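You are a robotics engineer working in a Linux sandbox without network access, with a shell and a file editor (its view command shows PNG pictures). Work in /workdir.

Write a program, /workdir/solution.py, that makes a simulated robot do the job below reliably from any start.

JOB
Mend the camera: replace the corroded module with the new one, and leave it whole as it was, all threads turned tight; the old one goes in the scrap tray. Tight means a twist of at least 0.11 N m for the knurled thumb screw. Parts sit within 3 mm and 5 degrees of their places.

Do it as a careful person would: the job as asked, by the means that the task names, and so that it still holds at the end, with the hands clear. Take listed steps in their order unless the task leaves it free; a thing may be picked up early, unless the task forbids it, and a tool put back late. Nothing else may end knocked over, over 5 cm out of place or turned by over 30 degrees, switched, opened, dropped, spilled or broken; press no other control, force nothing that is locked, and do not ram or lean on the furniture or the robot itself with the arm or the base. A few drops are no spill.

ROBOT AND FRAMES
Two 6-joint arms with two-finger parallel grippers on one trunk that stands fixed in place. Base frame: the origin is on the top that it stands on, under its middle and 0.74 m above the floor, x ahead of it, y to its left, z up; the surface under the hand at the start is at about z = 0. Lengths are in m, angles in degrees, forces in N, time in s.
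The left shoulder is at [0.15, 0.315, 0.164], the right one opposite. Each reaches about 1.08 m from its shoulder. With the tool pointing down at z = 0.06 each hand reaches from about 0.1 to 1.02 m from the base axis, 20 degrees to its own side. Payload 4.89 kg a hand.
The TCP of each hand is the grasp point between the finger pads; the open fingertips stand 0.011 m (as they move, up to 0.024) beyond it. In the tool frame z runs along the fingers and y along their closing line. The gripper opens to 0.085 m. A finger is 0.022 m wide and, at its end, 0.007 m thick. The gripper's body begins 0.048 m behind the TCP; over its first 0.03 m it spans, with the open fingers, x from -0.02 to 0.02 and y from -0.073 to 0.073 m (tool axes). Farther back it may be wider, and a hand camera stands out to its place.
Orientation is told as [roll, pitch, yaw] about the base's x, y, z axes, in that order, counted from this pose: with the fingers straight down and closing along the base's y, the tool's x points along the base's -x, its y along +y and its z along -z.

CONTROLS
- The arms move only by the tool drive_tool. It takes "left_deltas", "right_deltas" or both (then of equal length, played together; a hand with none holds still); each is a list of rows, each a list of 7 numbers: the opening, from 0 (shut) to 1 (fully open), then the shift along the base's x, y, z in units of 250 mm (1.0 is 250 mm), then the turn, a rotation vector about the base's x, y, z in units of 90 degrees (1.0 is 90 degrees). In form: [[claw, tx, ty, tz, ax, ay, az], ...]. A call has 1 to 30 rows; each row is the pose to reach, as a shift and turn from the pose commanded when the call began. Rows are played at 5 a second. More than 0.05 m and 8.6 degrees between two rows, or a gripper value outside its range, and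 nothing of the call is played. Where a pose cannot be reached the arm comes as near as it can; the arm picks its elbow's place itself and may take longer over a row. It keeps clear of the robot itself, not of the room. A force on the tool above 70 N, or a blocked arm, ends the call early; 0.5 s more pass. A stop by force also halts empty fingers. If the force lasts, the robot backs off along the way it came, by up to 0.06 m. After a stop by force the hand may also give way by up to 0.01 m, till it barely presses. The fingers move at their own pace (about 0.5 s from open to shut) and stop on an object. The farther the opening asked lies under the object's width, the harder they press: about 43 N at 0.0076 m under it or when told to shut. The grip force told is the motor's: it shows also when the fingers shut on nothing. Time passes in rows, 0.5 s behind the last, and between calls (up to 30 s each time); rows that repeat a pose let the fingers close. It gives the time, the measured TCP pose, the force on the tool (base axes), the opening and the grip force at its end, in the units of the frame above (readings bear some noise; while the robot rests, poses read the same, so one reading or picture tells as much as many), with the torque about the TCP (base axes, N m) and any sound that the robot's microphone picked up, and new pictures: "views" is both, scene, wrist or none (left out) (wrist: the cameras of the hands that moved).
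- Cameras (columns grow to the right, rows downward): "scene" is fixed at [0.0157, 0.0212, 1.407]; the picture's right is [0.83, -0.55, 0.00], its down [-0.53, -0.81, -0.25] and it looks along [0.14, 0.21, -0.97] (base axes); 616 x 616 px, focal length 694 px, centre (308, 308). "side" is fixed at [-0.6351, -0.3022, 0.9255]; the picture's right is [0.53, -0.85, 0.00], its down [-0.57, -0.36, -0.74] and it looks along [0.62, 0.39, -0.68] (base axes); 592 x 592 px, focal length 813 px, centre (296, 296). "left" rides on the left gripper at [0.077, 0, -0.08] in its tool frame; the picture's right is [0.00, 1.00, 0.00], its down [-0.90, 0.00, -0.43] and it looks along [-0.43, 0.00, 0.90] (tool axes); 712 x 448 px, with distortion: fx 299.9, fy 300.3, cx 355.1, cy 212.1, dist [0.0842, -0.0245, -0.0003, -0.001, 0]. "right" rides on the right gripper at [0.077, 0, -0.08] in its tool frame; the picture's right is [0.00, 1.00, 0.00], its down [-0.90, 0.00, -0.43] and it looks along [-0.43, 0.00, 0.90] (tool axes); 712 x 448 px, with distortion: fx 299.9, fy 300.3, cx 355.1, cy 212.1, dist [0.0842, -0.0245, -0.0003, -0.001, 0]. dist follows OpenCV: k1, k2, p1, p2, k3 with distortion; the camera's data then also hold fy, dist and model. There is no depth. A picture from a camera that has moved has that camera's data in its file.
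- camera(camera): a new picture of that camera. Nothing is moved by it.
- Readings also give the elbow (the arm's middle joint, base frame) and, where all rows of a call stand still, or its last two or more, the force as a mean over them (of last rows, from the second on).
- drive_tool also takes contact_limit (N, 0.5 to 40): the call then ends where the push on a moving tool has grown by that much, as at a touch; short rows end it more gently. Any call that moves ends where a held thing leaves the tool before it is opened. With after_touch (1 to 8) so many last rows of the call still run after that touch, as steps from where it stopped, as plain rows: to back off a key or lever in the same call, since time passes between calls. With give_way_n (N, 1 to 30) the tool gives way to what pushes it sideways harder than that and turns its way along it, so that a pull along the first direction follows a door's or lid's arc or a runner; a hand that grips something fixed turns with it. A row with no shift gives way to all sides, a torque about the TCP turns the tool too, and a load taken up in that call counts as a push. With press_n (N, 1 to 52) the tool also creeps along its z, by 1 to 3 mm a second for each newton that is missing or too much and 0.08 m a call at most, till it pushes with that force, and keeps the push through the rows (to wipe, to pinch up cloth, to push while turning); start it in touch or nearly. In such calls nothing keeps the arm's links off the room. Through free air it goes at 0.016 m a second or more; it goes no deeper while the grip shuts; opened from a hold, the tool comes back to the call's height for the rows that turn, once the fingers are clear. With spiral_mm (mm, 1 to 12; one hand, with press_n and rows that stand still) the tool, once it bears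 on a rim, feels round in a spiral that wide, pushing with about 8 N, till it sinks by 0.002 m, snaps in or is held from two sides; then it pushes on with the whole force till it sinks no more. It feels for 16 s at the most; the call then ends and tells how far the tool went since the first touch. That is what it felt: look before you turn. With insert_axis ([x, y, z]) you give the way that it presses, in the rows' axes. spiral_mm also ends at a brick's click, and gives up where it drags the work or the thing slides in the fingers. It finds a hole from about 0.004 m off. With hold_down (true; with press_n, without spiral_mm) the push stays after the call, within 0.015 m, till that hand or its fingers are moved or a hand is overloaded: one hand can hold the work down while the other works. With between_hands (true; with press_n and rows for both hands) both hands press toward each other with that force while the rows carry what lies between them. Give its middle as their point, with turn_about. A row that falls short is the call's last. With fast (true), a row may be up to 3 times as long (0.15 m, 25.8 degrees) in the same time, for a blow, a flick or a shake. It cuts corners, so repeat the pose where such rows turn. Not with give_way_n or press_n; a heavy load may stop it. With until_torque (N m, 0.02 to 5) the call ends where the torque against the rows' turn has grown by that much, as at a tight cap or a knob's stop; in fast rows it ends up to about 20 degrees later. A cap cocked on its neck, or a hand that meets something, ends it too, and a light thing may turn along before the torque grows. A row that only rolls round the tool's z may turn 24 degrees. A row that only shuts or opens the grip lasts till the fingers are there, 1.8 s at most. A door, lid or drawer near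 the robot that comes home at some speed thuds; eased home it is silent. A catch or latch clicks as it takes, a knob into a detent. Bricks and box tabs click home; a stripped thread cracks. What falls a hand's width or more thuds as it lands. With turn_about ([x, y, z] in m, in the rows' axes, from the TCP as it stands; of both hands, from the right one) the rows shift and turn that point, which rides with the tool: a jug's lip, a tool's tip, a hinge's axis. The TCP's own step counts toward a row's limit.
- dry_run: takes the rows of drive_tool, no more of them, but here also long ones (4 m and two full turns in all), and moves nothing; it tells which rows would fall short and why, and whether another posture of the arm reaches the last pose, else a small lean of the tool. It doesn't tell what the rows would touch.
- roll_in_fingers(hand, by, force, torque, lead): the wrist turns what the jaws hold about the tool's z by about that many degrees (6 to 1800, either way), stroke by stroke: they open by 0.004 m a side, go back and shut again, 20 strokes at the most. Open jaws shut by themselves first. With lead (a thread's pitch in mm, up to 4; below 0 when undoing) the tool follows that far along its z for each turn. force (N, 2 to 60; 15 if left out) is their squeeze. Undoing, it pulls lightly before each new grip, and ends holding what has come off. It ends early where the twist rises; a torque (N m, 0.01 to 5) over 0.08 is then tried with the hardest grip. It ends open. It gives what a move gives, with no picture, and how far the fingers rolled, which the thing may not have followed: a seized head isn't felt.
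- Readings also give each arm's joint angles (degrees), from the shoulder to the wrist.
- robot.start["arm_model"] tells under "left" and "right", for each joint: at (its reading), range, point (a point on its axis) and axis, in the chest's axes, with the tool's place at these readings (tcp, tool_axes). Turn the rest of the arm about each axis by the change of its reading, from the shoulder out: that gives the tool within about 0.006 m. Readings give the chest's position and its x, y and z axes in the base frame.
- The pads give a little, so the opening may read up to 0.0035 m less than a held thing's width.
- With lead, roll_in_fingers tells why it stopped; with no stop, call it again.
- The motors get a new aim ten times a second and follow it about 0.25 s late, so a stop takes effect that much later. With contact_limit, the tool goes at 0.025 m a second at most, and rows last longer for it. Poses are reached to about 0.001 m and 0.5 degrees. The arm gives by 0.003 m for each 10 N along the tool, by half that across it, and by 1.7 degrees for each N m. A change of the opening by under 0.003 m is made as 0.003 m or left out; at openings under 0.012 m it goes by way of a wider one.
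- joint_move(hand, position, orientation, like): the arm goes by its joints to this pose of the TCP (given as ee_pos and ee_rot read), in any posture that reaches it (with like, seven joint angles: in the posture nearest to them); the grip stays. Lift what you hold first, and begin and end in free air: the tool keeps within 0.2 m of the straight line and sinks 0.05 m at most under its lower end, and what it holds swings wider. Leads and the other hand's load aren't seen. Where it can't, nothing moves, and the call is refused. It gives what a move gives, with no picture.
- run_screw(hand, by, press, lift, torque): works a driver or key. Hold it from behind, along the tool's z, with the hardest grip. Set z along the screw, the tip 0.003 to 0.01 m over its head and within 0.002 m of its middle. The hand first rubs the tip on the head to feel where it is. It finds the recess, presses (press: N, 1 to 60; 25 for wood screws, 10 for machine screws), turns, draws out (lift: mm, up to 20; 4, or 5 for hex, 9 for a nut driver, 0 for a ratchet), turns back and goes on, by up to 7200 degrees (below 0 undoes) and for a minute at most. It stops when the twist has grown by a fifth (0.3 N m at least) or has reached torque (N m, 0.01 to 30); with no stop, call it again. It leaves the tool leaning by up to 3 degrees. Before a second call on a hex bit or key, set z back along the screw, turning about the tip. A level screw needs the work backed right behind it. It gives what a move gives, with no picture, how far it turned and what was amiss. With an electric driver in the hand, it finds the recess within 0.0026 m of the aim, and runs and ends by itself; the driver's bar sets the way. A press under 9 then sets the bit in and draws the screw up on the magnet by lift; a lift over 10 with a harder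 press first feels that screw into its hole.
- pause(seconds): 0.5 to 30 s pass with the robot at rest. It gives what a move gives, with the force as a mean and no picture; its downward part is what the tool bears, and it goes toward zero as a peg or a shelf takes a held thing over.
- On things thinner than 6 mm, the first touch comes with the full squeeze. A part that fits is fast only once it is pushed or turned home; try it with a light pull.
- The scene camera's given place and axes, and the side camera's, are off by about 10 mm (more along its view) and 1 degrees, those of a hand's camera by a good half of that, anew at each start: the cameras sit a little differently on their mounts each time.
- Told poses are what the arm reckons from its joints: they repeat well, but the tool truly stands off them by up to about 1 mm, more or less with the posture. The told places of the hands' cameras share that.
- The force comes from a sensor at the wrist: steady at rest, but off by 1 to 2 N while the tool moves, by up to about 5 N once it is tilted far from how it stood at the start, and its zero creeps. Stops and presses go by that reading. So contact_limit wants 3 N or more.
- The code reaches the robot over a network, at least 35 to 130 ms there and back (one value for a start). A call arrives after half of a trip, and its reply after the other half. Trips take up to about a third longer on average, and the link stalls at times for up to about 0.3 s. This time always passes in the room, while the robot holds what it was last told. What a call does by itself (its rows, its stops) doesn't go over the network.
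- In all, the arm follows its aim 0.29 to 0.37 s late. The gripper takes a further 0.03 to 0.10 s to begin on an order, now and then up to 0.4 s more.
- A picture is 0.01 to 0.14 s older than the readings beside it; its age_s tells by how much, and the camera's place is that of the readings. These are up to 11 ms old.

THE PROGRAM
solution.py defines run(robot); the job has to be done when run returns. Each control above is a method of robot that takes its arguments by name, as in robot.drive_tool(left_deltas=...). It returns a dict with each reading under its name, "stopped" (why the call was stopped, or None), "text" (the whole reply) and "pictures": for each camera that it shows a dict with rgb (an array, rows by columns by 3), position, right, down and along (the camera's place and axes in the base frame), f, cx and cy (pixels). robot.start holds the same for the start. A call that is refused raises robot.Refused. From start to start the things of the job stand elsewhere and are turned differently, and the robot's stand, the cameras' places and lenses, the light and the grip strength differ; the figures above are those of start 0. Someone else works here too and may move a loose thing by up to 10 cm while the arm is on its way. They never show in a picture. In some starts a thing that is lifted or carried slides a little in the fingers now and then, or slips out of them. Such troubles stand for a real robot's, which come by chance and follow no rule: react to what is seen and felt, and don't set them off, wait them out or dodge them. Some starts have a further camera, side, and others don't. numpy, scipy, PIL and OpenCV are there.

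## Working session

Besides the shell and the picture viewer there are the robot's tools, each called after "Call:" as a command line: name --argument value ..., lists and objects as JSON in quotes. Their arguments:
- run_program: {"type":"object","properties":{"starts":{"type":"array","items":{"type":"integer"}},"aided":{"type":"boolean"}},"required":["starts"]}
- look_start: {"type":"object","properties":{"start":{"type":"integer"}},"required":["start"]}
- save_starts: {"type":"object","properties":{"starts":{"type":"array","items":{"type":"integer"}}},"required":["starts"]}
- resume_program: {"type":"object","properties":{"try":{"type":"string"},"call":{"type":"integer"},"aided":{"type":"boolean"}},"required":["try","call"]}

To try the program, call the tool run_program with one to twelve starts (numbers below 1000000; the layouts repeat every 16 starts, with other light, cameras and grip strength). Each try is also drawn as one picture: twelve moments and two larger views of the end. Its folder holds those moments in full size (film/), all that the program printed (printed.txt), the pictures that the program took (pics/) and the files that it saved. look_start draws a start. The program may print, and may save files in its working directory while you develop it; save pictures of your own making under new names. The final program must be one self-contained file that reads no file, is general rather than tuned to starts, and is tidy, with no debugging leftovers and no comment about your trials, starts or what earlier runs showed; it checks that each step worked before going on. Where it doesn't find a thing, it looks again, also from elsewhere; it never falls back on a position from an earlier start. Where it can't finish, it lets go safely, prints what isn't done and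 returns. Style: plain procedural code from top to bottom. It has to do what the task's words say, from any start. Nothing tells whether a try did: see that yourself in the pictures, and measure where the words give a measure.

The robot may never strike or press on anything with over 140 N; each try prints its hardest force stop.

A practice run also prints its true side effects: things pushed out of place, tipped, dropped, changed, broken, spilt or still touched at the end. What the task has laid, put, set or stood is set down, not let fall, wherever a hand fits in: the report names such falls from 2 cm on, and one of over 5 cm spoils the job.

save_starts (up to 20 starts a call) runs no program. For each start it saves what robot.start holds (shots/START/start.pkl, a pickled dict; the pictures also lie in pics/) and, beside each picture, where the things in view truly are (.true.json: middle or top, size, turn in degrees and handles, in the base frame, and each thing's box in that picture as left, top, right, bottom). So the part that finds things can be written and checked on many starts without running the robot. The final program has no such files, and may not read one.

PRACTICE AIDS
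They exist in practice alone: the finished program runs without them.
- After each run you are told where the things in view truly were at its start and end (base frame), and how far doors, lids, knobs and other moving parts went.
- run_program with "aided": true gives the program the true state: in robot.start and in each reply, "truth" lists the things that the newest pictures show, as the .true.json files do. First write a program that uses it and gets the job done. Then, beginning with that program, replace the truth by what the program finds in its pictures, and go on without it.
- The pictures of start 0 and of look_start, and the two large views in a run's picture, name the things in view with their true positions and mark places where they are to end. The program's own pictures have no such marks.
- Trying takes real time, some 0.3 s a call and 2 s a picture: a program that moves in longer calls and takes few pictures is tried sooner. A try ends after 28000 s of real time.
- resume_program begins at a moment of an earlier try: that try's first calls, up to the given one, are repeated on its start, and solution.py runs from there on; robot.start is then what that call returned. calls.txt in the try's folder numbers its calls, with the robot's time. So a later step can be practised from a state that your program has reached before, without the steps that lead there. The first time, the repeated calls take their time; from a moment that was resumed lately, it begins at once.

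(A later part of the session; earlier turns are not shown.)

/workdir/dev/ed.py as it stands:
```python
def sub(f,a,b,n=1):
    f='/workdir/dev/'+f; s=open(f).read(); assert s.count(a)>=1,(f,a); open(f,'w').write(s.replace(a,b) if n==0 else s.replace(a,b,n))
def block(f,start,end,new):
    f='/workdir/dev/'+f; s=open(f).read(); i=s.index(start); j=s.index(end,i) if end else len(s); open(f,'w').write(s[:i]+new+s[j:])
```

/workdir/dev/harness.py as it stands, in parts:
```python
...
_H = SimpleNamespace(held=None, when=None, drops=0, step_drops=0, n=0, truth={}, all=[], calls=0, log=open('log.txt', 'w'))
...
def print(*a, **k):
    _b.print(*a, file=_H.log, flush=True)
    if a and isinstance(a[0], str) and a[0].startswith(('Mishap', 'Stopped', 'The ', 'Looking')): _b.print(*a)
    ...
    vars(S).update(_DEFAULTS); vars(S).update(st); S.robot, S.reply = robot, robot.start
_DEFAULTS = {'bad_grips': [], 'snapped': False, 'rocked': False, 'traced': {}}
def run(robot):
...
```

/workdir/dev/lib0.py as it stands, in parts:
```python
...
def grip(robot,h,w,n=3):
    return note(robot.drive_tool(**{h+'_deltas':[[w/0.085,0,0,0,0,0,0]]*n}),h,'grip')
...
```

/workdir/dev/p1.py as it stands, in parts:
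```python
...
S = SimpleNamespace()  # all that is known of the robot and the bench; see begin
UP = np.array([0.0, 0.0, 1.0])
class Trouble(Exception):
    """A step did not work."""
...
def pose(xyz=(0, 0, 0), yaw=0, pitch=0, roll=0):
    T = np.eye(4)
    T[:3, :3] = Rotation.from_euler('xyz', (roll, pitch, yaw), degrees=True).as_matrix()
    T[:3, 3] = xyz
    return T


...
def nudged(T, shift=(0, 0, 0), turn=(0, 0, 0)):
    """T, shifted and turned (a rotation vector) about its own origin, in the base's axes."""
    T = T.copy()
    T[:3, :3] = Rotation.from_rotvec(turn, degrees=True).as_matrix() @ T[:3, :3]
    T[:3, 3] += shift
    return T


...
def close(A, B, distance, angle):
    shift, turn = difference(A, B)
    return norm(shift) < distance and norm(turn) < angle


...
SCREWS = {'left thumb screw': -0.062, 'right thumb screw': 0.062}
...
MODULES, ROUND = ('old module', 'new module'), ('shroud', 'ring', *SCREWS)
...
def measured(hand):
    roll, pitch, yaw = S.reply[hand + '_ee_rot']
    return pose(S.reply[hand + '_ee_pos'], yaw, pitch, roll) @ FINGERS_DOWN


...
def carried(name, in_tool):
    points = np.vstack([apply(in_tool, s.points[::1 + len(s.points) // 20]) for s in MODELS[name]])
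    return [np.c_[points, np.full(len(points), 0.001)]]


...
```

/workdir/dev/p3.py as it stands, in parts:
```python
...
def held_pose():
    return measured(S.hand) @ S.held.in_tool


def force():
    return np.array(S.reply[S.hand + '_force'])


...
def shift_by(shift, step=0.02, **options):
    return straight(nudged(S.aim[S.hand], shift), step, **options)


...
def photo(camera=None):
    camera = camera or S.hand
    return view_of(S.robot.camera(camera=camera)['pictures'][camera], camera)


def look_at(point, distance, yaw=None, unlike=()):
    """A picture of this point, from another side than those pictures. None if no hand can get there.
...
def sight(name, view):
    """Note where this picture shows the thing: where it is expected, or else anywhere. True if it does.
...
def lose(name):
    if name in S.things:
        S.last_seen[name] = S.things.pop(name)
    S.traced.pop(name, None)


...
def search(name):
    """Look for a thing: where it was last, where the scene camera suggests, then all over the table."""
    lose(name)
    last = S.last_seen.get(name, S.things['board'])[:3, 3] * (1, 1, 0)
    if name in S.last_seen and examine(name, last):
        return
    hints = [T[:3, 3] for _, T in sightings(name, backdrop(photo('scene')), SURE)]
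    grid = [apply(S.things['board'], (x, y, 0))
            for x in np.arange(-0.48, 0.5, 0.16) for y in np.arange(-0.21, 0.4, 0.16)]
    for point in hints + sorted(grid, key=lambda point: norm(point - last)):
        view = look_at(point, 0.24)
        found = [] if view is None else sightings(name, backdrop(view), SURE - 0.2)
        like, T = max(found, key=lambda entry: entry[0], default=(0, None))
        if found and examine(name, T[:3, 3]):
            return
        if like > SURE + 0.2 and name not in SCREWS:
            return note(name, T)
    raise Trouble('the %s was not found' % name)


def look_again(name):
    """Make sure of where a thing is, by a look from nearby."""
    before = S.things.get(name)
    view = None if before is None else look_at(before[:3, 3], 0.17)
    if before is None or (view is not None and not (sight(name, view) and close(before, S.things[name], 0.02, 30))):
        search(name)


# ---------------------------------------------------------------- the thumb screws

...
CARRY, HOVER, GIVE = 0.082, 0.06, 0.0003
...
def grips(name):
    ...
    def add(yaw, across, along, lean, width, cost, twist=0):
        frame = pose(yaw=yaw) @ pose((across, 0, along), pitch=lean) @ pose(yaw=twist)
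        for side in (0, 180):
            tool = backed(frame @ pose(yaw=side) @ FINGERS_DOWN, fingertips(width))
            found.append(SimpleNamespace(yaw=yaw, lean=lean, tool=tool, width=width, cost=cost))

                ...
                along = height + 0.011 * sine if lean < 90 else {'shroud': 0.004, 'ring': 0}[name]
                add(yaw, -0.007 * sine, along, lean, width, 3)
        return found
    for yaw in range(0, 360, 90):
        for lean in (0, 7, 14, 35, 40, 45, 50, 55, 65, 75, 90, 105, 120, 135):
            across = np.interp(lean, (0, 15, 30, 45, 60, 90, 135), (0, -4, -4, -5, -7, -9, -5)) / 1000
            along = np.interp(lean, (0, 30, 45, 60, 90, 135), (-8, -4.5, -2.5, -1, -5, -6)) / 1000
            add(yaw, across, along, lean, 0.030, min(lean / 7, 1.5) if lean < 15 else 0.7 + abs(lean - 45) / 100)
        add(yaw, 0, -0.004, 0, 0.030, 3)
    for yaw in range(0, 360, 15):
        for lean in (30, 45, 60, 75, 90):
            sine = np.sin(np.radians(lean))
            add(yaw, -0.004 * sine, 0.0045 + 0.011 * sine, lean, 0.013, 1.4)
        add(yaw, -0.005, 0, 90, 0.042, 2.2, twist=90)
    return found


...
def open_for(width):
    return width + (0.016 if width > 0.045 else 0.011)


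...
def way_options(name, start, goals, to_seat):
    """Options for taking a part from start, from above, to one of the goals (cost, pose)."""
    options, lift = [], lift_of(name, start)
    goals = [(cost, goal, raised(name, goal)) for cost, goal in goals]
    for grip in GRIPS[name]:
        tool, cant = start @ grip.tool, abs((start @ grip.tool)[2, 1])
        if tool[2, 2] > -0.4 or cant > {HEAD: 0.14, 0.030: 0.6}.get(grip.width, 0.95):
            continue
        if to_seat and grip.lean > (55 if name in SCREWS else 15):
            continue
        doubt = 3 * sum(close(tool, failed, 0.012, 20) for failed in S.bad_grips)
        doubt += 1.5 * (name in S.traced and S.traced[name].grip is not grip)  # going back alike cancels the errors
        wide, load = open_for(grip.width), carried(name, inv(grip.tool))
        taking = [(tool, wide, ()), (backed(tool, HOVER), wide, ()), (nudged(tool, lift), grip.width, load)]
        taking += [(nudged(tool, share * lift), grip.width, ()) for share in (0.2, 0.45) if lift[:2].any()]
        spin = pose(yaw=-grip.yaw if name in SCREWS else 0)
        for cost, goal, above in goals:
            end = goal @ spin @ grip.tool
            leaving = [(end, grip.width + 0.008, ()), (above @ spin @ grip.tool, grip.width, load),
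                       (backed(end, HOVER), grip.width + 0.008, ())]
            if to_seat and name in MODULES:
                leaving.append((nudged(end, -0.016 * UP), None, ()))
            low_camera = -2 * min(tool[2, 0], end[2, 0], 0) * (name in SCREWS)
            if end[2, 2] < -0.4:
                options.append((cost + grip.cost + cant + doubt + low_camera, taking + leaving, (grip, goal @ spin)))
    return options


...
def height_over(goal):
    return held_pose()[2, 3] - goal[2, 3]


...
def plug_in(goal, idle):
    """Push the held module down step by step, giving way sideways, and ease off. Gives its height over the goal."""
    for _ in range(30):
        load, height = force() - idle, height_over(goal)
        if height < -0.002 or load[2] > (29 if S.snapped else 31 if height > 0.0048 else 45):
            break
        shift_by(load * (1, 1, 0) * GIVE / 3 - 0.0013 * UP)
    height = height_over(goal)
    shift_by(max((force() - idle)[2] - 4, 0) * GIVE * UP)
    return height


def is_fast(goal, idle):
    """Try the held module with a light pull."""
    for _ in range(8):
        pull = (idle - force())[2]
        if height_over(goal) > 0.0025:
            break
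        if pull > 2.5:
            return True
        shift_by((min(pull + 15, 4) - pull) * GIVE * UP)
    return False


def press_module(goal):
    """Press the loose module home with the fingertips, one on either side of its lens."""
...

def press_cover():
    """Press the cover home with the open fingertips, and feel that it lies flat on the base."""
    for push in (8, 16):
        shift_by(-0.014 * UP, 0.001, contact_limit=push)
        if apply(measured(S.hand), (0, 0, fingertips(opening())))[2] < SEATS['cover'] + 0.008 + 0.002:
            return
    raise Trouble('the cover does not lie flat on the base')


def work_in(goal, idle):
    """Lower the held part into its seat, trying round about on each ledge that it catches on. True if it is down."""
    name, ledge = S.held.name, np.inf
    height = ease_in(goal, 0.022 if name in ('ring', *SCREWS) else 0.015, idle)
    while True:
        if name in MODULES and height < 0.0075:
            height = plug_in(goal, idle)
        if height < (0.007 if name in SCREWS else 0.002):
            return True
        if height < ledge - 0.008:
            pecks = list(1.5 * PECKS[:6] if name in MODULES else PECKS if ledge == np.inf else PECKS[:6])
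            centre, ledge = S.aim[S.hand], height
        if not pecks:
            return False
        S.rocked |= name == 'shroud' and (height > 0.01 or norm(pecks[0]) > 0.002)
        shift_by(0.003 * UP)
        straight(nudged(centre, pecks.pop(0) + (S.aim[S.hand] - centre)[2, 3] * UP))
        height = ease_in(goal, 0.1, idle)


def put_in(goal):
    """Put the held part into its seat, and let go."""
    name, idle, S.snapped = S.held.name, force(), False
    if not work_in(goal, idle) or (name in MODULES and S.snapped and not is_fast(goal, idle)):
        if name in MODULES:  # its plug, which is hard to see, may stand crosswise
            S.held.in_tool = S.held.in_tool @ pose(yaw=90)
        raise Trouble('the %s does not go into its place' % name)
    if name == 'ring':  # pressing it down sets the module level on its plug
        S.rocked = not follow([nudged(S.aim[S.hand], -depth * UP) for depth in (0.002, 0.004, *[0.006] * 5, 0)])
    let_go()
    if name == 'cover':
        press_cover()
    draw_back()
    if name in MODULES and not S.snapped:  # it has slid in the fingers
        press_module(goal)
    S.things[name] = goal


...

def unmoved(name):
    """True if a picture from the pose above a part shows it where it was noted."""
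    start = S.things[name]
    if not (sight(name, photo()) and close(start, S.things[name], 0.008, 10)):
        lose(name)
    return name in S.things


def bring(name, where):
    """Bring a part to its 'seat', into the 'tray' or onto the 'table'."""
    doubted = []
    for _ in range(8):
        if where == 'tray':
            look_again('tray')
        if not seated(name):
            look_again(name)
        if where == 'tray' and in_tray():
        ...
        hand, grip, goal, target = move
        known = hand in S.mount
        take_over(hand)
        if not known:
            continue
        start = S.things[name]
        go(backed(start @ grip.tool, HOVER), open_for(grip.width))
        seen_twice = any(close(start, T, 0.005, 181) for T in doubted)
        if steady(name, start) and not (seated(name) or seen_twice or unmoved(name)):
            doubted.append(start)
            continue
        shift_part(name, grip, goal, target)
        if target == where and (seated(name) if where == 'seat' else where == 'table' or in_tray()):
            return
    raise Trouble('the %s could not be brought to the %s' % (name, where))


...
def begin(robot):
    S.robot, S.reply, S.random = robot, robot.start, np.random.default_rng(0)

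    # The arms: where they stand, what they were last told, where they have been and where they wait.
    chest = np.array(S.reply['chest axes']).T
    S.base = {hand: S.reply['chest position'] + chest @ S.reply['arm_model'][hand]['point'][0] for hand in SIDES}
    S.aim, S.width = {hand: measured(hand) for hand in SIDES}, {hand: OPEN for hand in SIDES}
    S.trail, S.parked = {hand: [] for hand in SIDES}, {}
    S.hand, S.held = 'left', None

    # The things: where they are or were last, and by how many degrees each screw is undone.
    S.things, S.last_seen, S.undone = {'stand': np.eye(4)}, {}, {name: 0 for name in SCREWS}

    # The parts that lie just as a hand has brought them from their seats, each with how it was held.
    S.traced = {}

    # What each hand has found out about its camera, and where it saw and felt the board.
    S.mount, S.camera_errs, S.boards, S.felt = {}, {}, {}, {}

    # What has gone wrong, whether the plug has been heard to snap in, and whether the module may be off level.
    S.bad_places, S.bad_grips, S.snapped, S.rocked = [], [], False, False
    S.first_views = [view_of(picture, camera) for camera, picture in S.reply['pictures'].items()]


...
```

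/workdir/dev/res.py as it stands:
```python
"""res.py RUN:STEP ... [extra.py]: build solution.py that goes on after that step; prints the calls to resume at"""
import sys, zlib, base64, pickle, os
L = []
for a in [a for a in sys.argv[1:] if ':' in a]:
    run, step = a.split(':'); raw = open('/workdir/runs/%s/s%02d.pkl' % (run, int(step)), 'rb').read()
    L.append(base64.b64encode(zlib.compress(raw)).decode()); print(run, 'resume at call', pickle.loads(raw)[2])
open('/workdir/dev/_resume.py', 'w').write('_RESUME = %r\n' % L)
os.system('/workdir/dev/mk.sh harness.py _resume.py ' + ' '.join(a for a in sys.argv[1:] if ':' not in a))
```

```bash
cd /workdir && awk '/FAKE/{f=1} f' runs/049_start175/log.txt | cut -c1-200 | sed -n 70,135p | sed -E 's/stopped in row ([0-9]+) \((left|right) hand\): the force on the tool changed.*/TOUCH r\1/'; cat dev/plug.py
```

```text
   c323 729 r plug_in>shift_by>straight 2 [0.032, -0.1497, 0.0658] [0.1, 0.3, -90.0] F [-1.5, -3.4, 28.3] Tz 0.03 w 0.03 
   c324 730 r plug_in>shift_by>straight 2 [0.0319, -0.1498, 0.0657] [0.2, 0.4, -90.0] F [1.2, -3.9, 31.9] Tz 0.02 w 0.03 
   c325 731 r plug_in>shift_by>straight 2 [0.0317, -0.1498, 0.0657] [0.3, 0.4, -90.0] F [3.3, 5.2, 4.2] Tz 0.01 w 0.03 
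  PLUGGED 4.9
   c326 732 r work_in>shift_by>straight 2 [0.0318, -0.151, 0.0669] [0.1, 0.1, -90.0] F [1.5, 3.1, -0.3] Tz -0.01 w 0.03 
   c327 734 r put_in>work_in>straight 2 [0.0321, -0.151, 0.0669] [-0.2, 0.0, -90.0] F [-2.5, 1.9, 2.1] Tz 0.01 w 0.03 
   c328 735 r lower>shift_by>straight 9 [0.0319, -0.1511, 0.0658] [-0.1, 0.0, -90.0] F [-0.5, 1.7, -0.9] Tz 0.0 w 0.03 TOUCH r4
   c329 736 r ease_in>shift_by>straight 2 [0.032, -0.1511, 0.0667] [-0.3, 0.0, -90.0] F [-2.8, 1.8, -1.3] Tz 0.0 w 0.03 
   c330 737 r ease_in>shift_by>straight 5 [0.032, -0.1511, 0.0654] [-0.1, 0.0, -90.0] F [-1.1, 2.2, -1.0] Tz 0.01 w 0.03 TOUCH r3
  EASED 4.6
   c331 738 r plug_in>shift_by>straight 2 [0.0321, -0.1511, 0.0656] [-0.3, 0.0, -90.0] F [-3.9, 1.4, 2.8] Tz 0.01 w 0.03 
   c332 740 r plug_in>shift_by>straight 2 [0.032, -0.1511, 0.0656] [-0.1, -0.1, -90.0] F [-1.6, -0.2, 6.1] Tz 0.01 w 0.03 
   c333 741 r plug_in>shift_by>straight 2 [0.0319, -0.1511, 0.0656] [-0.1, -0.1, -90.0] F [-1.4, -1.1, 9.0] Tz 0.01 w 0.03 
   c334 742 r plug_in>shift_by>straight 2 [0.0319, -0.1512, 0.0652] [0.0, 0.1, -90.0] F [-1.9, 0.4, 13.0] Tz 0.02 w 0.03 
   c335 743 r plug_in>shift_by>straight 2 [0.0319, -0.1511, 0.0651] [0.0, 0.1, -90.0] F [-1.9, -0.5, 16.8] Tz 0.01 w 0.03 
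   c336 744 r plug_in>shift_by>straight 2 [0.032, -0.1508, 0.0641] [0.0, 0.1, -90.0] F [-2.1, 0.1, 16.8] Tz 0.02 w 0.03 
   c337 745 r plug_in>shift_by>straight 2 [0.032, -0.1507, 0.0641] [0.0, 0.1, -90.0] F [-2.6, -1.2, 20.7] Tz 0.02 w 0.03 
   c338 746 r plug_in>shift_by>straight 2 [0.0318, -0.1508, 0.0641] [0.3, 0.2, -90.0] F [0.1, -0.5, 22.6] Tz 0.01 w 0.03 
   c339 748 r plug_in>shift_by>straight 2 [0.032, -0.1508, 0.061] [0.1, 0.3, -90.0] F [-1.5, 1.3, 14.5] Tz 0.01 w 0.03 heard: snap
   c340 749 r plug_in>shift_by>straight 2 [0.0319, -0.1507, 0.0606] [0.2, 0.1, -90.0] F [1.0, -0.4, 18.0] Tz 0.01 w 0.03 
   c341 750 r plug_in>shift_by>straight 2 [0.0319, -0.1506, 0.0605] [0.2, 0.1, -90.0] F [0.9, -1.2, 22.0] Tz 0.01 w 0.03 
   c342 751 r plug_in>shift_by>straight 2 [0.032, -0.1506, 0.0605] [0.1, 0.0, -90.0] F [-2.4, -1.5, 27.4] Tz 0.0 w 0.03 
   c343 752 r plug_in>shift_by>straight 2 [0.0318, -0.1506, 0.0605] [0.1, 0.1, -90.0] F [0.8, -0.5, 30.0] Tz 0.01 w 0.03 
   c344 753 r plug_in>shift_by>straight 2 [0.0318, -0.1507, 0.0605] [0.2, 0.3, -90.0] F [3.7, 7.0, 5.2] Tz 0.02 w 0.03 
  PLUGGED -0.3
   c345 754 r is_fast>shift_by>straight 2 [0.0318, -0.1509, 0.0606] [0.1, 0.5, -90.0] F [1.0, 10.2, -4.4] Tz 0.0 w 0.03 
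   c346 756 r put_in>let_go>set_fingers 3 [0.0318, -0.1509, 0.0606] [0.1, 0.6, -90.0] F [-0.2, 1.3, -0.9] Tz 0.01 w 0.0386 
   c347 758 r put_in>draw_back>straight 4 [0.0307, -0.1533, 0.1209] [0.0, 0.1, -90.0] F [0.3, 0.7, -1.1] Tz 0.0 w 0.0386 
  c348 pic v042 right ['bring', 'shift_part']
  FIT new module like 0.89 [  33. -150.   45.] z([0. 0. 1.]) y90.2 moved [ 1.1 -0.6  0. ] [0.  0.  0.1] err [ 1. -0.  0.] truth [0.032, -0.15, 0.045] yaw 90.0 tilt 0
  STEP 10 call 348
Done: fit the new module
   c349 761 r look_again>look_at>go 12 [0.1504, 0.1183, 0.1706] [-0.2, 0.0, -74.9] F [0.1, 0.9, -0.6] Tz 0.01 w 0.085 
  c350 pic v043 right ['look_again', 'look_at']
  FIT ring like 0.99 [1.521e+02 1.175e+02 1.000e-01] z([0. 0. 1.]) y45.0 moved [ 1.3 -0.8  0. ] [0. 0. 0.] err [1.1 0.5 0.1] truth [0.151, 0.117, 0.005] yaw 45.0 tilt 0
  PLAN ('ring', 'seat') right lean 0 w 0.038 seat board xy [ 0.  0. 48.] 0.2s
   c351 764 r attempt>bring>go 7 [0.1524, 0.1175, 0.0853] [-0.1, 0.0, -44.9] F [-0.4, 1.1, -0.7] Tz 0.01 w 0.0491 
  c352 pic v044 right ['bring', 'unmoved']
  FIT ring like 0.98 [1.523e+02 1.172e+02 1.000e-01] z([0. 0. 1.]) y45.0 moved [ 0.2 -0.3  0. ] [0. 0. 0.] err [1.3 0.2 0.1] truth [0.151, 0.117, 0.005] yaw 45.0 tilt 0
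   c353 765 r shift_part>pick>straight 3 [0.1524, 0.1172, 0.0473] [-0.1, 0.0, -44.9] F [-0.5, 1.4, -0.1] Tz 0.01 w 0.0491 
   c354 768 r shift_part>pick>straight 9 [0.1523, 0.1167, 0.0252] [-0.1, 0.0, -44.9] F [0.5, 1.3, 0.0] Tz 0.02 w 0.0491 
   c355 770 r shift_part>pick>set_fingers 3 [0.1523, 0.1167, 0.0253] [-0.1, 0.0, -44.9] F [0.3, 1.0, 0.2] Tz 0.02 w 0.0378 
   c356 773 r pick>shift_by>straight 10 [0.1524, 0.1167, 0.041] [-0.1, 0.0, -44.9] F [0.0, 1.3, -1.1] Tz 0.0 w 0.0378 
   c357 774 r shift_part>pick>straight 5 [0.1523, 0.1168, 0.1073] [-0.1, 0.0, -44.9] F [-0.8, 0.4, -0.6] Tz 0.02 w 0.0378 
   c358 778 r shift_part>carry_to>go 11 [0.0309, -0.1535, 0.1206] [0.2, 0.1, -90.2] F [-0.4, 1.1, -0.3] Tz 0.01 w 0.0378 
   c359 782 r shift_part>carry_to>go 16 [0.0319, -0.1496, 0.1068] [-0.1, -0.2, 0.1] F [-0.1, 1.3, -0.7] Tz 0.0 w 0.0378 
  c360 pic v045 right ['bring', 'shift_part']
  HOLD ring True  [1.8 0.  0. ] [ 0.  -0.5  0. ] was err [ 0.6  0.4 -0.4] now err [ 2.3  0.4 -0.4] truth [0.031, -0.15, 0.087] yaw 90.0 tilt 0 own yaw 90.0
   c361 783 r shift_part>carry_to>go 2 [0.0304, -0.1491, 0.1081] [0.1, 0.7, 0.1] F [0.3, 1.1, -0.5] Tz -0.03 w 0.0378 
   c362 785 r lower>shift_by>straight 4 [0.0301, -0.1492, 0.0953] [0.1, 0.7, 0.1] F [-0.1, 0.2, -0.5] Tz -0.01 w 0.0378 
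   c363 786 r lower>shift_by>straight 17 [0.0307, -0.1488, 0.0913] [0.1, 0.7, 0.1] F [-0.2, 1.5, -0.5] Tz 0.02 w 0.0378 TOUCH r4
   c364 787 r ease_in>shift_by>straight 2 [0.0306, -0.1488, 0.0913] [0.1, 0.7, 0.1] F [-0.5, 1.4, -0.9] Tz 0.01 w 0.0378 
   c365 789 r ease_in>shift_by>straight 12 [0.0308, -0.1485, 0.0913] [0.1, 0.7, 0.1] F [0.0, 1.3, -0.7] Tz 0.02 w 0.0378 TOUCH r3
  EASED 18.1
   c366 790 r work_in>shift_by>straight 2 [0.0307, -0.1486, 0.0942] [0.1, 0.7, 0.1] F [0.0, 1.1, -0.8] Tz 0.02 w 0.0378 
   c367 791 r put_in>work_in>straight 2 [0.0317, -0.1489, 0.0941] [0.1, 0.7, 0.0] F [-0.1, 0.9, -0.9] Tz 0.0 w 0.0378 
   c368 792 r lower>shift_by>straight 16 [0.0322, -0.1486, 0.0908] [0.1, 0.7, 0.1] F [0.2, 0.9, -0.7] Tz 0.03 w 0.0378 TOUCH r4
   c369 794 r ease_in>shift_by>straight 2 [0.0321, -0.1486, 0.0909] [0.1, 0.7, 0.1] F [0.0, 0.7, -0.5] Tz 0.02 w 0.0378 
   c370 795 r ease_in>shift_by>straight 12 [0.0326, -0.149, 0.09] [0.1, 0.7, 0.0] F [0.1, 1.2, -0.5] Tz 0.02 w 0.0378 TOUCH r4
   c371 796 r ease_in>shift_by>straight 2 [0.0326, -0.1489, 0.0901] [0.1, 0.7, 0.1] F [-0.3, 0.9, -0.5] Tz 0.01 w 0.0378 
   c372 797 r ease_in>shift_by>straight 11 [0.0328, -0.1489, 0.0897] [0.1, 0.7, 0.0] F [-0.8, 1.3, 0.0] Tz 0.02 w 0.0378 TOUCH r4
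  EASED 16.5
   c373 798 r work_in>shift_by>straight 2 [0.0316, -0.1485, 0.0927] [0.2, 0.7, 0.1] F [-0.7, 1.4, -0.5] Tz 0.01 w 0.0378 
   c374 800 r put_in>work_in>straight 2 [0.0316, -0.1486, 0.0927] [0.1, 0.7, 0.1] F [-0.6, 1.7, -0.6] Tz 0.01 w 0.0378 
   c375 801 r lower>shift_by>straight 15 [0.0318, -0.1485, 0.0902] [0.1, 0.7, 0.1] F [-0.3, 0.7, -0.2] Tz 0.01 w 0.0378 TOUCH r3
   c376 802 r ease_in>shift_by>straight 2 [0.0318, -0.1485, 0.0903] [0.1, 0.7, 0.1] F [-0.2, 0.4, -0.8] Tz 0.02 w 0.0378 
import sys,re
for run in sys.argv[1:]:
    print('==',run); cur=[]
    for l in open('/workdir/runs/%s/log.txt'%run):
        m=re.search(r'(plug_in|is_fast)>shift_by>straight \d+ \[(.*?)\] \[.*?\] F \[(.*?)\]',l)
        if m:
            z=float(m[2].split(',')[2])*1000; f=[float(x) for x in m[3].split(',')]
            cur.append('%s%.1f/%.0f%s'%('^' if m[1]=='is_fast' else '',z-60,f[2],'!' if 'snap' in l else ''))
        elif "PLAN ('new module', 'seat')" in l and ' seat board' in l: print(' ',l.split(')')[1].split('board')[0]); seen=1
        elif 'EASED' in l and not cur: e=l.split()[1]
        elif 'PLUGGED' in l: print('    E%s'%e,' '.join(cur if len(cur)>12 or '!' in ''.join(cur) or '-v' in run else cur[:1]+cur[-3:]),'P'+l.split()[1]); cur=[]
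        elif cur and ('let_go' in l or 'Mishap' in l): print('   ',' '.join(cur)); cur=[]
        if 'Mishap' in l and 'module' in l: print('  ',l.strip())
```

```bash
cd /workdir && cat dev/ed.py && python3 - <<'E'
exec(open('dev/ed.py').read())
block('p3.py', 'def is_fast(goal, idle):', 'def press_cover():', '''def is_fast(idle):
    """Try the held module with a light pull."""
    start = held_pose()
    for _ in range(8):
        pull = (idle - force())[2]
        if height_over(start) > 0.0025:
            break
        if pull > 2.5:
            return True
        shift_by((min(pull + 15, 4) - pull) * GIVE * UP)
    return False


''')
sub('p3.py', '''        if height < (0.007 if name in SCREWS else 0.002):
            return True''', '''        if height < (0.007 if name in SCREWS else 0.002) or (name in MODULES and S.snapped):
            return True''')
sub('p3.py', '''    if not work_in(goal, idle) or (name in MODULES and S.snapped and not is_fast(goal, idle)):
        if name in MODULES:  # its plug, which is hard to see, may stand crosswise
            S.held.in_tool = S.held.in_tool @ pose(yaw=90)
        raise Trouble('the %s does not go into its place' % name)
''', '''    if not work_in(goal, idle):
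        if name in MODULES:  # its plug, which is hard to see, may stand crosswise
            S.held.in_tool = S.held.in_tool @ pose(yaw=90)
        raise Trouble('the %s does not go into its place' % name)
    if name in MODULES and not (S.snapped and is_fast(idle)):
        S.stiff_plug, S.held.in_tool = True, inv(measured(S.hand)) @ nudged(goal, 0.004 * UP)
        raise Trouble('the plug of the %s is not home' % name)
''')
sub('p3.py', '''    if name in MODULES and not S.snapped:  # it has slid in the fingers
        press_module(goal)
''', '')
sub('p3.py', '''        add(yaw, 0, -0.004, 0, 0.030, 3)
''', '''        add(yaw, 0, -0.004, 0, 0.030, 3)
        add(yaw, 0, 0.0035, 0, 0.013, 5)
''')
sub('p3.py', '''        wide, load = open_for(grip.width), carried(name, inv(grip.tool))
        taking''', '''        doubt += 9 * (to_seat and S.stiff_plug and grip.width == 0.030)  # held by its lens, a module can't slide up
        wide, load = open_for(grip.width), carried(name, inv(grip.tool))
        taking''')
sub('p3.py', "31 if height > 0.0048 else 45)", "31 if height > 0.0048 else 50)")
sub('p3.py', '''    # What has gone wrong, whether the plug has been heard to snap in, and whether the module may be off level.
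    S.bad_places, S.bad_grips, S.snapped, S.rocked = [], [], False, False
''', '''    # Where setting down and gripping have gone wrong.
    S.bad_places, S.bad_grips = [], []

    # Whether the plug has been heard to snap in, whether it has proved stiff, and whether the module may be off level.
    S.snapped, S.stiff_plug, S.rocked = False, False, False
''')
s=open('dev/harness.py').read()
s=s.replace("'rocked': False,","'rocked': False, 'stiff_plug': False,")
open('dev/harness.py','w').write(s)
E
cat > dev/x6.py <<'E'
_plug_in = plug_in
def plug_in(goal, idle):
    if getattr(_H, 'faked', False): return _plug_in(goal, idle)
    _H.faked = True
    for _ in range(30):
        load, height = force() - idle, height_over(goal)
        if height < -0.002 or load[2] > 5: break
        shift_by(load * (1, 1, 0) * GIVE / 3 - 0.0013 * UP)
    print('  FAKE stop at %.1f' % (height * 1000), load)
    return 0
_job2 = job
def job(): return _job2()[:1]
E
python3 dev/res.py 047_start175:9 047_start165:9 047_start163:9 047_start166:9 x6.py
```

```text
def sub(f,a,b,n=1):
    f='/workdir/dev/'+f; s=open(f).read(); assert s.count(a)>=1,(f,a); open(f,'w').write(s.replace(a,b) if n==0 else s.replace(a,b,n))
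def block(f,start,end,new):
    f='/workdir/dev/'+f; s=open(f).read(); i=s.index(start); j=s.index(end,i) if end else len(s); open(f,'w').write(s[:i]+new+s[j:])
2045 ../solution.py
047_start175 resume at call 225
047_start165 resume at call 180
047_start163 resume at call 178
047_start166 resume at call 182
```

Call:
resume_program --try "047_start175" --call 225 --aided true

```text
start 175: the program ran to its end; ended at 722 s after 92 calls; force stops 0; side effects: none; picture: runs/050_start175/film.png
truly, at the start (base frame, m): infrared lamp ring middle [0.032, -0.15, 0.053], turned 90.0 degrees; lens shroud middle [0.032, -0.15, 0.046], turned 90.0 degrees; dome cover middle [0.032, -0.15, 0.062], turned 90.0 degrees; new module middle [-0.063, 0.101, 0.015], turned 125.0 degrees; knurled thumb screw middle [0.032, -0.212, 0.043], turned 90.0 degrees; knurled thumb screw middle [0.032, -0.088, 0.043], turned 90.0 degrees; corroded module middle [0.032, -0.15, 0.045], turned 90.0 degrees; scrap top [0.206, -0.02, 0.004], turned 63.0 degrees; scrap tray middle [0.206, -0.02, 0.013], turned 63.0 degrees
truly, at the end (base frame, m): infrared lamp ring middle [0.151, 0.117, 0.005], turned 45.0 degrees; lens shroud middle [-0.089, -0.202, 0.018], turned -180.0 degrees; dome cover middle [0.25, -0.242, 0.028], turned 45.0 degrees; new module middle [0.032, -0.15, 0.045], turned 90.0 degrees; knurled thumb screw middle [0.151, -0.162, 0.008], turned -120.0 degrees; knurled thumb screw middle [0.21, -0.181, 0.008], turned 90.0 degrees; corroded module middle [0.207, -0.02, 0.025], turned 60.0 degrees; scrap top [0.207, -0.02, 0.004], turned 63.0 degrees; scrap tray middle [0.207, -0.02, 0.013], turned 63.0 degrees; leaflet middle [-0.27, -0.062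, 0.133], turned 101.0 degrees
Mishap: the plug of the new module is not home
The camera is mended.
```

Call:
resume_program --try "047_start166" --call 182 --aided true

```text
start 166: the program ran to its end; ended at 830 s after 229 calls; force stops 0; side effects: none; picture: runs/051_start166/film.png
truly, at the start (base frame, m): infrared lamp ring middle [0.26, -0.306, 0.053], turned -45.0 degrees; lens shroud middle [0.26, -0.306, 0.046], turned -45.0 degrees; dome cover middle [0.26, -0.306, 0.062], turned -45.0 degrees; new module middle [0.248, -0.494, 0.015], turned -58.0 degrees; knurled thumb screw middle [0.216, -0.262, 0.043], turned -45.0 degrees; knurled thumb screw middle [0.304, -0.349, 0.043], turned -45.0 degrees; corroded module middle [0.26, -0.306, 0.045], turned -45.0 degrees; scrap top [0.571, -0.441, 0.004], turned -77.0 degrees; leaflet middle [0.35, 0.017, 0.133], turned -45.0 degrees
truly, at the end (base frame, m): infrared lamp ring middle [0.356, -0.195, 0.005], turned -45.0 degrees; lens shroud middle [0.456, -0.255, 0.018], turned 0.0 degrees; dome cover middle [0.176, -0.095, 0.028], turned 0.0 degrees; new module middle [0.26, -0.306, 0.045], turned -45.0 degrees; knurled thumb screw middle [0.296, -0.175, 0.008], turned -45.0 degrees; knurled thumb screw middle [0.436, -0.315, 0.008], turned -75.0 degrees; corroded module middle [0.572, -0.44, 0.025], turned -75.0 degrees; scrap top [0.571, -0.441, 0.004], turned -77.0 degrees; leaflet middle [0.35, 0.017, 0.133], turned -45.0 degrees; scrap tray middle [0.571, -0.441, 0.013], turned -77.0 degrees
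Mishap: the plug of the new module is not home
Mishap: the new module does not go into its place
The camera is mended.
```

```bash
cd /workdir && python3 dev/plug.py 050_start175 051_start166; for r in 050_start175 051_start166; do grep -v "^   c\|pic v" runs/$r/log.txt | cut -c1-200; done
```

```text
== 050_start175
   right lean 0 w 0.03 seat 
    6.2/3 6.2/5
   Mishap: the plug of the new module is not home
   right lean 0 w 0.013 seat 
    E5.0 18.2/2 18.2/6 18.2/8 18.2/14 18.2/18 18.1/21 18.1/27 17.9/28 17.9/31 17.8/34 13.1/23! 13.1/28 13.1/31 13.1/6 P-0.1
    ^13.1/-3 ^13.1/-2 ^13.2/-6
== 051_start166
   right lean 7 w 0.03 seat 
   right lean 7 w 0.03 seat 
    7.4/3 7.3/6
   Mishap: the plug of the new module is not home
   right lean 0 w 0.013 seat 
    E6.0 19.1/3 18.5/28 18.4/32 18.5/8 P5.3
    E5.6 18.7/3 18.4/31 18.4/35 18.4/7 P5.3
    E5.3 18.5/3 18.4/28 18.4/31 18.4/7 P5.3
    E5.5 18.7/3 18.6/30 18.6/38 18.6/5 P5.5
    E5.4 18.5/3 18.5/28 18.5/32 18.6/8 P5.4
    E5.2 18.4/4 18.3/28 18.3/32 18.4/8 P5.2
    E5.5 18.6/3 18.5/29 18.5/31 18.5/8 P5.4
   Mishap: the new module does not go into its place
   right lean 0 w 0.013 seat 
    E5.9 19.2/4 19.2/6 19.1/13 19.0/14 18.9/17 18.7/20 18.2/23 18.1/26 18.0/29 18.0/32 12.6/22! 12.6/26 12.6/29 12.6/8 P-0.7
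    ^12.6/-4
  FIT new module like 0.86 [-63.  102.2  15. ] z([-0.596  0.803  0.   ]) y38.5 moved [0.3 0.6 0. ] [0.  0.  0.8] err [ 0.   1.2 -0. ] truth [-0.063, 0.101, 0.015] yaw 125.0 tilt 90
  PLAN ('new module', 'seat') right lean 60 w 0.013 stage board xy [348. 121.  21.] 0.7s
  FIT new module like 0.91 [-62.2 102.6  15. ] z([-0.617  0.787  0.   ]) y40.1 moved [0.7 0.3 0. ] [0.  0.  1.5] err [ 0.8  1.6 -0. ] truth [-0.063, 0.101, 0.015] yaw 125.0 tilt 90
  HOLD new module False  [0. 0. 0.] [0. 0. 0.] was err [-1.7  1.4  1.3] now err [-1.7  1.4  1.3] truth [-0.088, 0.197, 0.101] yaw -21.0 tilt 1 own yaw 158.4
  FIT new module like 0.87 [-87.3 197.6  21. ] z([0. 0. 1.]) y159.5 moved [ 2.2 -1.1  0. ] [0.  0.  0.9] err [ 0.7  0.6 -0. ] truth [-0.088, 0.197, 0.021] yaw -21.0 tilt 0
  FIT new module like 0.84 [-88.  197.5  21. ] z([0. 0. 1.]) y159.4 moved [ 1.5 -1.3  0. ] [0.  0.  0.9] err [-0.   0.5 -0. ] truth [-0.088, 0.197, 0.021] yaw -21.0 tilt 0
  PLAN ('new module', 'seat') right lean 0 w 0.03 seat board xy [ 0.  0. 45.] 0.2s
  FIT new module like 0.84 [-87.9 197.5  21. ] z([0. 0. 1.]) y159.2 moved [0.2 0.  0. ] [ 0.   0.  -0.3] err [ 0.1  0.5 -0. ] truth [-0.088, 0.197, 0.021] yaw -21.0 tilt 0
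  HOLD new module False  [0. 0. 0.] [0. 0. 0.] was err [ 0.2  0.4 -0.7] now err [ 0.2  0.4 -0.7] truth [0.032, -0.15, 0.104] yaw -90.0 tilt 1 own yaw 90.1
  EASED 4.9
  FAKE stop at 4.9 [0.5 0.2 6. ]
Mishap: the plug of the new module is not home
  HOLD new module False  [0. 0. 0.] [0. 0. 0.] was err [-0.3 -1.  -1.2] now err [-0.3 -1.  -1.2] truth [0.032, -0.149, 0.102] yaw -90.0 tilt 1 own yaw 90.0
  FIT new module like 0.87 [ 32.3 157.6  21. ] z([0. 0. 1.]) y9.0 moved [ 1.8 -0.4  0. ] [ 0.   0.  -0.2] err [ 0.3  0.6 -0. ] truth [0.032, 0.157, 0.021] yaw -170.0 tilt 0
  PLAN ('new module', 'seat') right lean 0 w 0.013 seat board xy [ 0.  0. 45.] 0.1s
  FIT new module like 0.85 [ 32.  157.8  21. ] z([0. 0. 1.]) y9.5 moved [-0.3  0.1  0. ] [0.  0.  0.5] err [ 0.   0.8 -0. ] truth [0.032, 0.157, 0.021] yaw -170.0 tilt 0
  HOLD new module False  [0. 0. 0.] [0. 0. 0.] was err [-0.3 -0.1  0. ] now err [-0.3 -0.1  0. ] truth [0.032, -0.149, 0.103] yaw 90.0 tilt 0 own yaw -89.8
  EASED 5.0
  PLUGGED -0.1
  FIT new module like 0.87 [  32.6 -149.6   45. ] z([0. 0. 1.]) y-89.4 moved [ 0.7 -0.2  0. ] [0.  0.  0.5] err [0.6 0.4 0. ] truth [0.032, -0.15, 0.045] yaw 90.0 tilt 0
  STEP 10 call 317
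Done: fit the new module
The camera is mended.
  FIT new module like 0.83 [ 249.7 -494.1   15. ] z([ 0.521 -0.854  0.   ]) y-58.6 moved [ 0.1 -0.1  0. ] [-0.  -0.  -0.4] err [ 1.7 -0.1  0. ] truth [0.248, -0.494, 0.015] yaw -58.0 tilt 90
  PLAN ('new module', 'seat') right lean 45 w 0.03 stage board xy [ 201. -208.   21.] 1.3s
  FIT new module like 0.86 [ 249.5 -494.8   15. ] z([ 0.522 -0.853  0.   ]) y-58.5 moved [-0.2 -0.7  0. ] [-0.  -0.   0.1] err [ 1.5 -0.8  0. ] truth [0.248, -0.494, 0.015] yaw -58.0 tilt 90
  HOLD new module False  [0. 0. 0.] [0. 0. 0.] was err [ 0.7 -0.2  1.1] now err [ 0.7 -0.2  1.1] truth [0.255, -0.594, 0.102] yaw 2.0 tilt 1 own yaw -178.4
  FIT new module like 0.76 [ 254.6 -593.8   21. ] z([0. 0. 1.]) y-178.4 moved [-0.7  0.8  0. ] [0.  0.  0.2] err [-0.4  0.2 -0. ] truth [0.255, -0.594, 0.021] yaw 2.0 tilt 0
  FIT new module like 0.84 [ 255.1 -593.7   21. ] z([0. 0. 1.]) y-174.6 moved [-0.2  0.9  0. ] [0. 0. 4.] err [ 0.1  0.3 -0. ] truth [0.255, -0.594, 0.021] yaw 2.0 tilt 0
  PLAN ('new module', 'seat') right lean 7 w 0.03 seat board xy [ 0.  0. 45.] 0.2s
  FIT new module like 0.00 [ 302.3 -634.2   21. ] z([0. 0. 1.]) y146.5 moved [ 47.2 -40.5   0. ] [  0.    0.  -38.9] err [  30.3 -115.2    6. ] truth [0.272, -0.519, 0.015] yaw 49.0 tilt 90
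  FIT new module like 0.82 [ 272.9 -518.6   15. ] z([ 0.767 -0.642  0.   ]) y-39.9 moved [ 0.4 -0.4  0. ] [ 0.  -0.   0.4] err [ 0.9  0.4 -0. ] truth [0.272, -0.519, 0.015] yaw 49.0 tilt 90
  LOCATE new module sure 0.77 [ 272.3 -519.    14.4] z([ 0.758 -0.651 -0.042]) y49.3 tilt 92 board [ 160. -142.   14.] err [ 0.3  0.  -0.6] truth [0.272, -0.519, 0.015] yaw 49.0 tilt 90 2.5s
  PLAN ('new module', 'seat') right lean 55 w 0.03 stage board xy [ 215. -137.   21.] 1.3s
  FIT new module like 0.90 [ 271.7 -517.2   15. ] z([ 0.76 -0.65 -0.  ]) y40.1 moved [-0.6  1.7  0. ] [ 0.  -0.   0.2] err [-0.3  1.8 -0. ] truth [0.272, -0.519, 0.015] yaw 49.0 tilt 90
  HOLD new module False  [0. 0. 0.] [0. 0. 0.] was err [ 0.4 -0.5 -1.5] now err [ 0.4 -0.5 -1.5] truth [0.315, -0.554, 0.105] yaw -170.0 tilt 0 own yaw -80.3
  FIT new module like 0.83 [ 315.8 -555.    21. ] z([0. 0. 1.]) y-80.5 moved [ 0.1 -0.7  0. ] [ 0.   0.  -0.4] err [ 0.8 -0.  -0. ] truth [0.315, -0.555, 0.021] yaw -170.0 tilt 0
  FIT new module like 0.89 [ 315.9 -554.2   21. ] z([0. 0. 1.]) y-78.7 moved [0.2 0.1 0. ] [0.  0.  1.4] err [ 0.9  0.8 -0. ] truth [0.315, -0.555, 0.021] yaw -170.0 tilt 0
  PLAN ('new module', 'seat') right lean 7 w 0.03 seat board xy [ 0.  0. 45.] 0.2s
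  FIT new module like 0.84 [ 315.9 -553.9   21. ] z([0. 0. 1.]) y-80.1 moved [-0.   0.3  0. ] [ 0.   0.  -1.4] err [ 0.9  1.1 -0. ] truth [0.315, -0.555, 0.021] yaw -170.0 tilt 0
  HOLD new module False  [0. 0. 0.] [0. 0. 0.] was err [0.1 0.4 0.1] now err [0.1 0.4 0.1] truth [0.26, -0.306, 0.103] yaw -135.0 tilt 1 own yaw -45.2
  EASED 5.9
  FAKE stop at 5.8 [-2.   0.1  7.3]
Mishap: the plug of the new module is not home
  HOLD new module False  [0. 0. 0.] [0. 0. 0.] was err [ 0.3 -0.2 -2.1] now err [ 0.3 -0.2 -2.1] truth [0.26, -0.305, 0.103] yaw -135.0 tilt 1 own yaw -45.1
  FIT new module like 0.89 [ 295.6 -534.1   21. ] z([0. 0. 1.]) y-110.3 moved [-0.2  0.3  0. ] [ 0.   0.  -0.2] err [ 0.6  0.9 -0. ] truth [0.295, -0.535, 0.021] yaw 160.0 tilt 0
  PLAN ('new module', 'seat') right lean 0 w 0.013 seat board xy [ 0.  0. 45.] 0.2s
  FIT new module like 0.87 [ 295.7 -534.1   21. ] z([0. 0. 1.]) y-110.8 moved [ 0.1 -0.   0. ] [ 0.   0.  -0.5] err [ 0.7  0.9 -0. ] truth [0.295, -0.535, 0.021] yaw 160.0 tilt 0
  HOLD new module False  [0. 0. 0.] [0. 0. 0.] was err [ 0.6  0.1 -0.4] now err [ 0.6  0.1 -0.4] truth [0.26, -0.305, 0.103] yaw -134.0 tilt 0 own yaw -45.0
  EASED 6.0
  PLUGGED 5.3
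  EASED 5.6
  PLUGGED 5.3
  EASED 5.3
  PLUGGED 5.3
  EASED 5.5
  PLUGGED 5.5
  EASED 5.4
  PLUGGED 5.4
  EASED 5.2
  PLUGGED 5.2
  EASED 5.5
  PLUGGED 5.4
Mishap: the new module does not go into its place
  HOLD new module False  [0. 0. 0.] [0. 0. 0.] was err [ 0.6  0.2 -0.5] now err [ 0.6  0.2 -0.5] truth [0.256, -0.307, 0.1] yaw -135.0 tilt 0 own yaw 45.0
  FIT new module like 0.88 [ 296.1 -533.8   21. ] z([-0. -0.  1.]) y45.1 moved [0.  0.6 0. ] [0.  0.  0.1] err [ 1.1  0.2 -0. ] truth [0.295, -0.534, 0.021] yaw -134.0 tilt 0
  PLAN ('new module', 'seat') right lean 0 w 0.013 seat board xy [ 0.  0. 45.] 0.2s
  FIT new module like 0.87 [ 296.2 -533.8   21. ] z([-0. -0.  1.]) y45.5 moved [ 0.2 -0.1  0. ] [0.  0.  0.4] err [ 1.2  0.2 -0. ] truth [0.295, -0.534, 0.021] yaw -134.0 tilt 0
  HOLD new module False  [0. 0. 0.] [0. 0. 0.] was err [-0.1  0.5  0. ] now err [-0.1  0.5  0. ] truth [0.261, -0.306, 0.103] yaw -45.0 tilt 0 own yaw 134.7
  EASED 5.9
  PLUGGED -0.7
  FIT new module like 0.89 [ 260.7 -304.4   45. ] z([0. 0. 1.]) y135.7 moved [0.2 0.7 0. ] [0.  0.  0.8] err [0.7 1.6 0. ] truth [0.26, -0.306, 0.045] yaw -45.0 tilt 0
  STEP 10 call 411
Done: fit the new module
The camera is mended.
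```

```bash
cd /workdir && grep -n "like 0.00" runs/051_start166/log.txt | head -2; n=$(grep -n "like 0.00" runs/051_start166/log.txt | head -1 | cut -d: -f1); sed -n "$((n-14)),$((n+1))p" runs/051_start166/log.txt | cut -c1-200; grep -c "like 0.00" runs/047_start166/log.txt; cat runs/051_start166/printed.txt | head
```

```text
30:  FIT new module like 0.00 [ 302.3 -634.2   21. ] z([0. 0. 1.]) y146.5 moved [ 47.2 -40.5   0. ] [  0.    0.  -38.9] err [  30.3 -115.2    6. ] truth [0.272, -0.519, 0.015] yaw 49.0 tilt 90
  HOLD new module False  [0. 0. 0.] [0. 0. 0.] was err [ 0.7 -0.2  1.1] now err [ 0.7 -0.2  1.1] truth [0.255, -0.594, 0.102] yaw 2.0 tilt 1 own yaw -178.4
   c195 487 r lower>shift_by>straight 14 [0.2678, -0.5945, 0.054] [-0.2, -45.4, -178.3] F [-0.3, 0.1, -3.6] Tz -0.07 w 0.03 
   c196 490 r lower>shift_by>straight 15 [0.2677, -0.5943, 0.0369] [-0.1, -45.4, -178.3] F [-0.8, -0.1, -2.5] Tz -0.07 w 0.03 stopped in row 12 (right hand): the force on the tool changed by as much a
   c197 492 r set_down>let_go>set_fingers 3 [0.2677, -0.5943, 0.0369] [-0.1, -45.4, -178.3] F [-0.8, 0.2, -2.9] Tz -0.07 w 0.0389 
   c198 493 r set_down>draw_back>straight 5 [0.3105, -0.5923, 0.0791] [-0.1, -45.3, -178.3] F [-1.0, 0.0, -3.4] Tz -0.11 w 0.0389 
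  c199 pic v026 right ['bring', 'shift_part']
  FIT new module like 0.76 [ 254.6 -593.8   21. ] z([0. 0. 1.]) y-178.4 moved [-0.7  0.8  0. ] [0.  0.  0.2] err [-0.4  0.2 -0. ] truth [0.255, -0.594, 0.021] yaw 2.0 tilt 0
   c200 498 r look_again>look_at>go 17 [0.2554, -0.5951, 0.1908] [0.2, 0.0, 120.3] F [-0.2, 0.6, -0.6] Tz -0.03 w 0.0852 
  c201 pic v027 right ['look_again', 'look_at']
  FIT new module like 0.84 [ 255.1 -593.7   21. ] z([0. 0. 1.]) y-174.6 moved [-0.2  0.9  0. ] [0. 0. 4.] err [ 0.1  0.3 -0. ] truth [0.255, -0.594, 0.021] yaw 2.0 tilt 0
  PLAN ('new module', 'seat') right lean 7 w 0.03 seat board xy [ 0.  0. 45.] 0.2s
   c202 503 r attempt>bring>go 19 [0.257, -0.6038, 0.1231] [-3.8, 3.7, -128.8] F [-0.4, 0.5, 0.3] Tz -0.01 w 0.0413 
   c203 506 r attempt>bring>go 9 [0.2555, -0.6021, 0.0971] [-0.2, 7.1, -84.7] F [-0.6, 0.7, 0.2] Tz 0.0 w 0.0413 
  c204 pic v028 right ['bring', 'unmoved']
  FIT new module like 0.00 [ 302.3 -634.2   21. ] z([0. 0. 1.]) y146.5 moved [ 47.2 -40.5   0. ] [  0.    0.  -38.9] err [  30.3 -115.2    6. ] truth [0.272, -0.519, 0.015] yaw 49.0 tilt 90
  FIT new module like 0.82 [ 272.9 -518.6   15. ] z([ 0.767 -0.642  0.   ]) y-39.9 moved [ 0.4 -0.4  0. ] [ 0.  -0.   0.4] err [ 0.9  0.4 -0. ] truth [0.272, -0.519, 0.015] yaw 49.0 tilt 90
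1
Mishap: the plug of the new module is not home
Mishap: the new module does not go into its place
The camera is mended.
```

```bash
cd /workdir && python3 - <<'E'
exec(open('dev/ed.py').read())
block('p3.py', 'def look_again(name):', '# ---------------------------------------------------------------- the thumb screws', '''def unmoved(name, view, distance, angle):
    """True if this picture shows a thing about as it was noted. If not, it counts as lost near where it shows."""
    before = S.things[name]
    if not (sight(name, view) and close(before, S.things[name], distance, angle)):
        S.things[name] = nudged(before, (S.things[name] - before)[:3, 3])
        lose(name)
    return name in S.things


def look_again(name):
    """Make sure of where a thing is, by a look from nearby."""
    view = look_at(S.things[name][:3, 3], 0.17) if name in S.things else None
    if name not in S.things or (view is not None and not unmoved(name, view, 0.02, 30)):
        search(name)


''')
block('p3.py', 'def unmoved(name):', 'def bring(name, where):', '')
sub('p3.py', "seen_twice or unmoved(name)):", "seen_twice or unmoved(name, photo(), 0.008, 10)):")
sub('p3.py', '''    """Look for a thing: where it was last, where the scene camera suggests, then all over the table."""
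    lose(name)
''', '''    """Look for a lost thing: where it was last, where the scene camera suggests, then all over the table."""
''')
E
grep -n "search(" dev/p3.py
cat > dev/x6.py <<'E'
_put_in = put_in
def put_in(goal):
    if S.held.name == 'shroud' and not getattr(_H, 'faked', False):
        _H.faked = True
        shift_by(np.array([0.0022, -0.0022, 0])); print('  FAKE offset')
    return _put_in(goal)
_job2 = job
def job(): return _job2()[:3]
E
python3 dev/res.py 047_start163:10 047_start170:10 x6.py
```

```text
426:def search(name):
458:        search(name)
2040 ../solution.py
047_start163 resume at call 245
047_start170 resume at call 247
```

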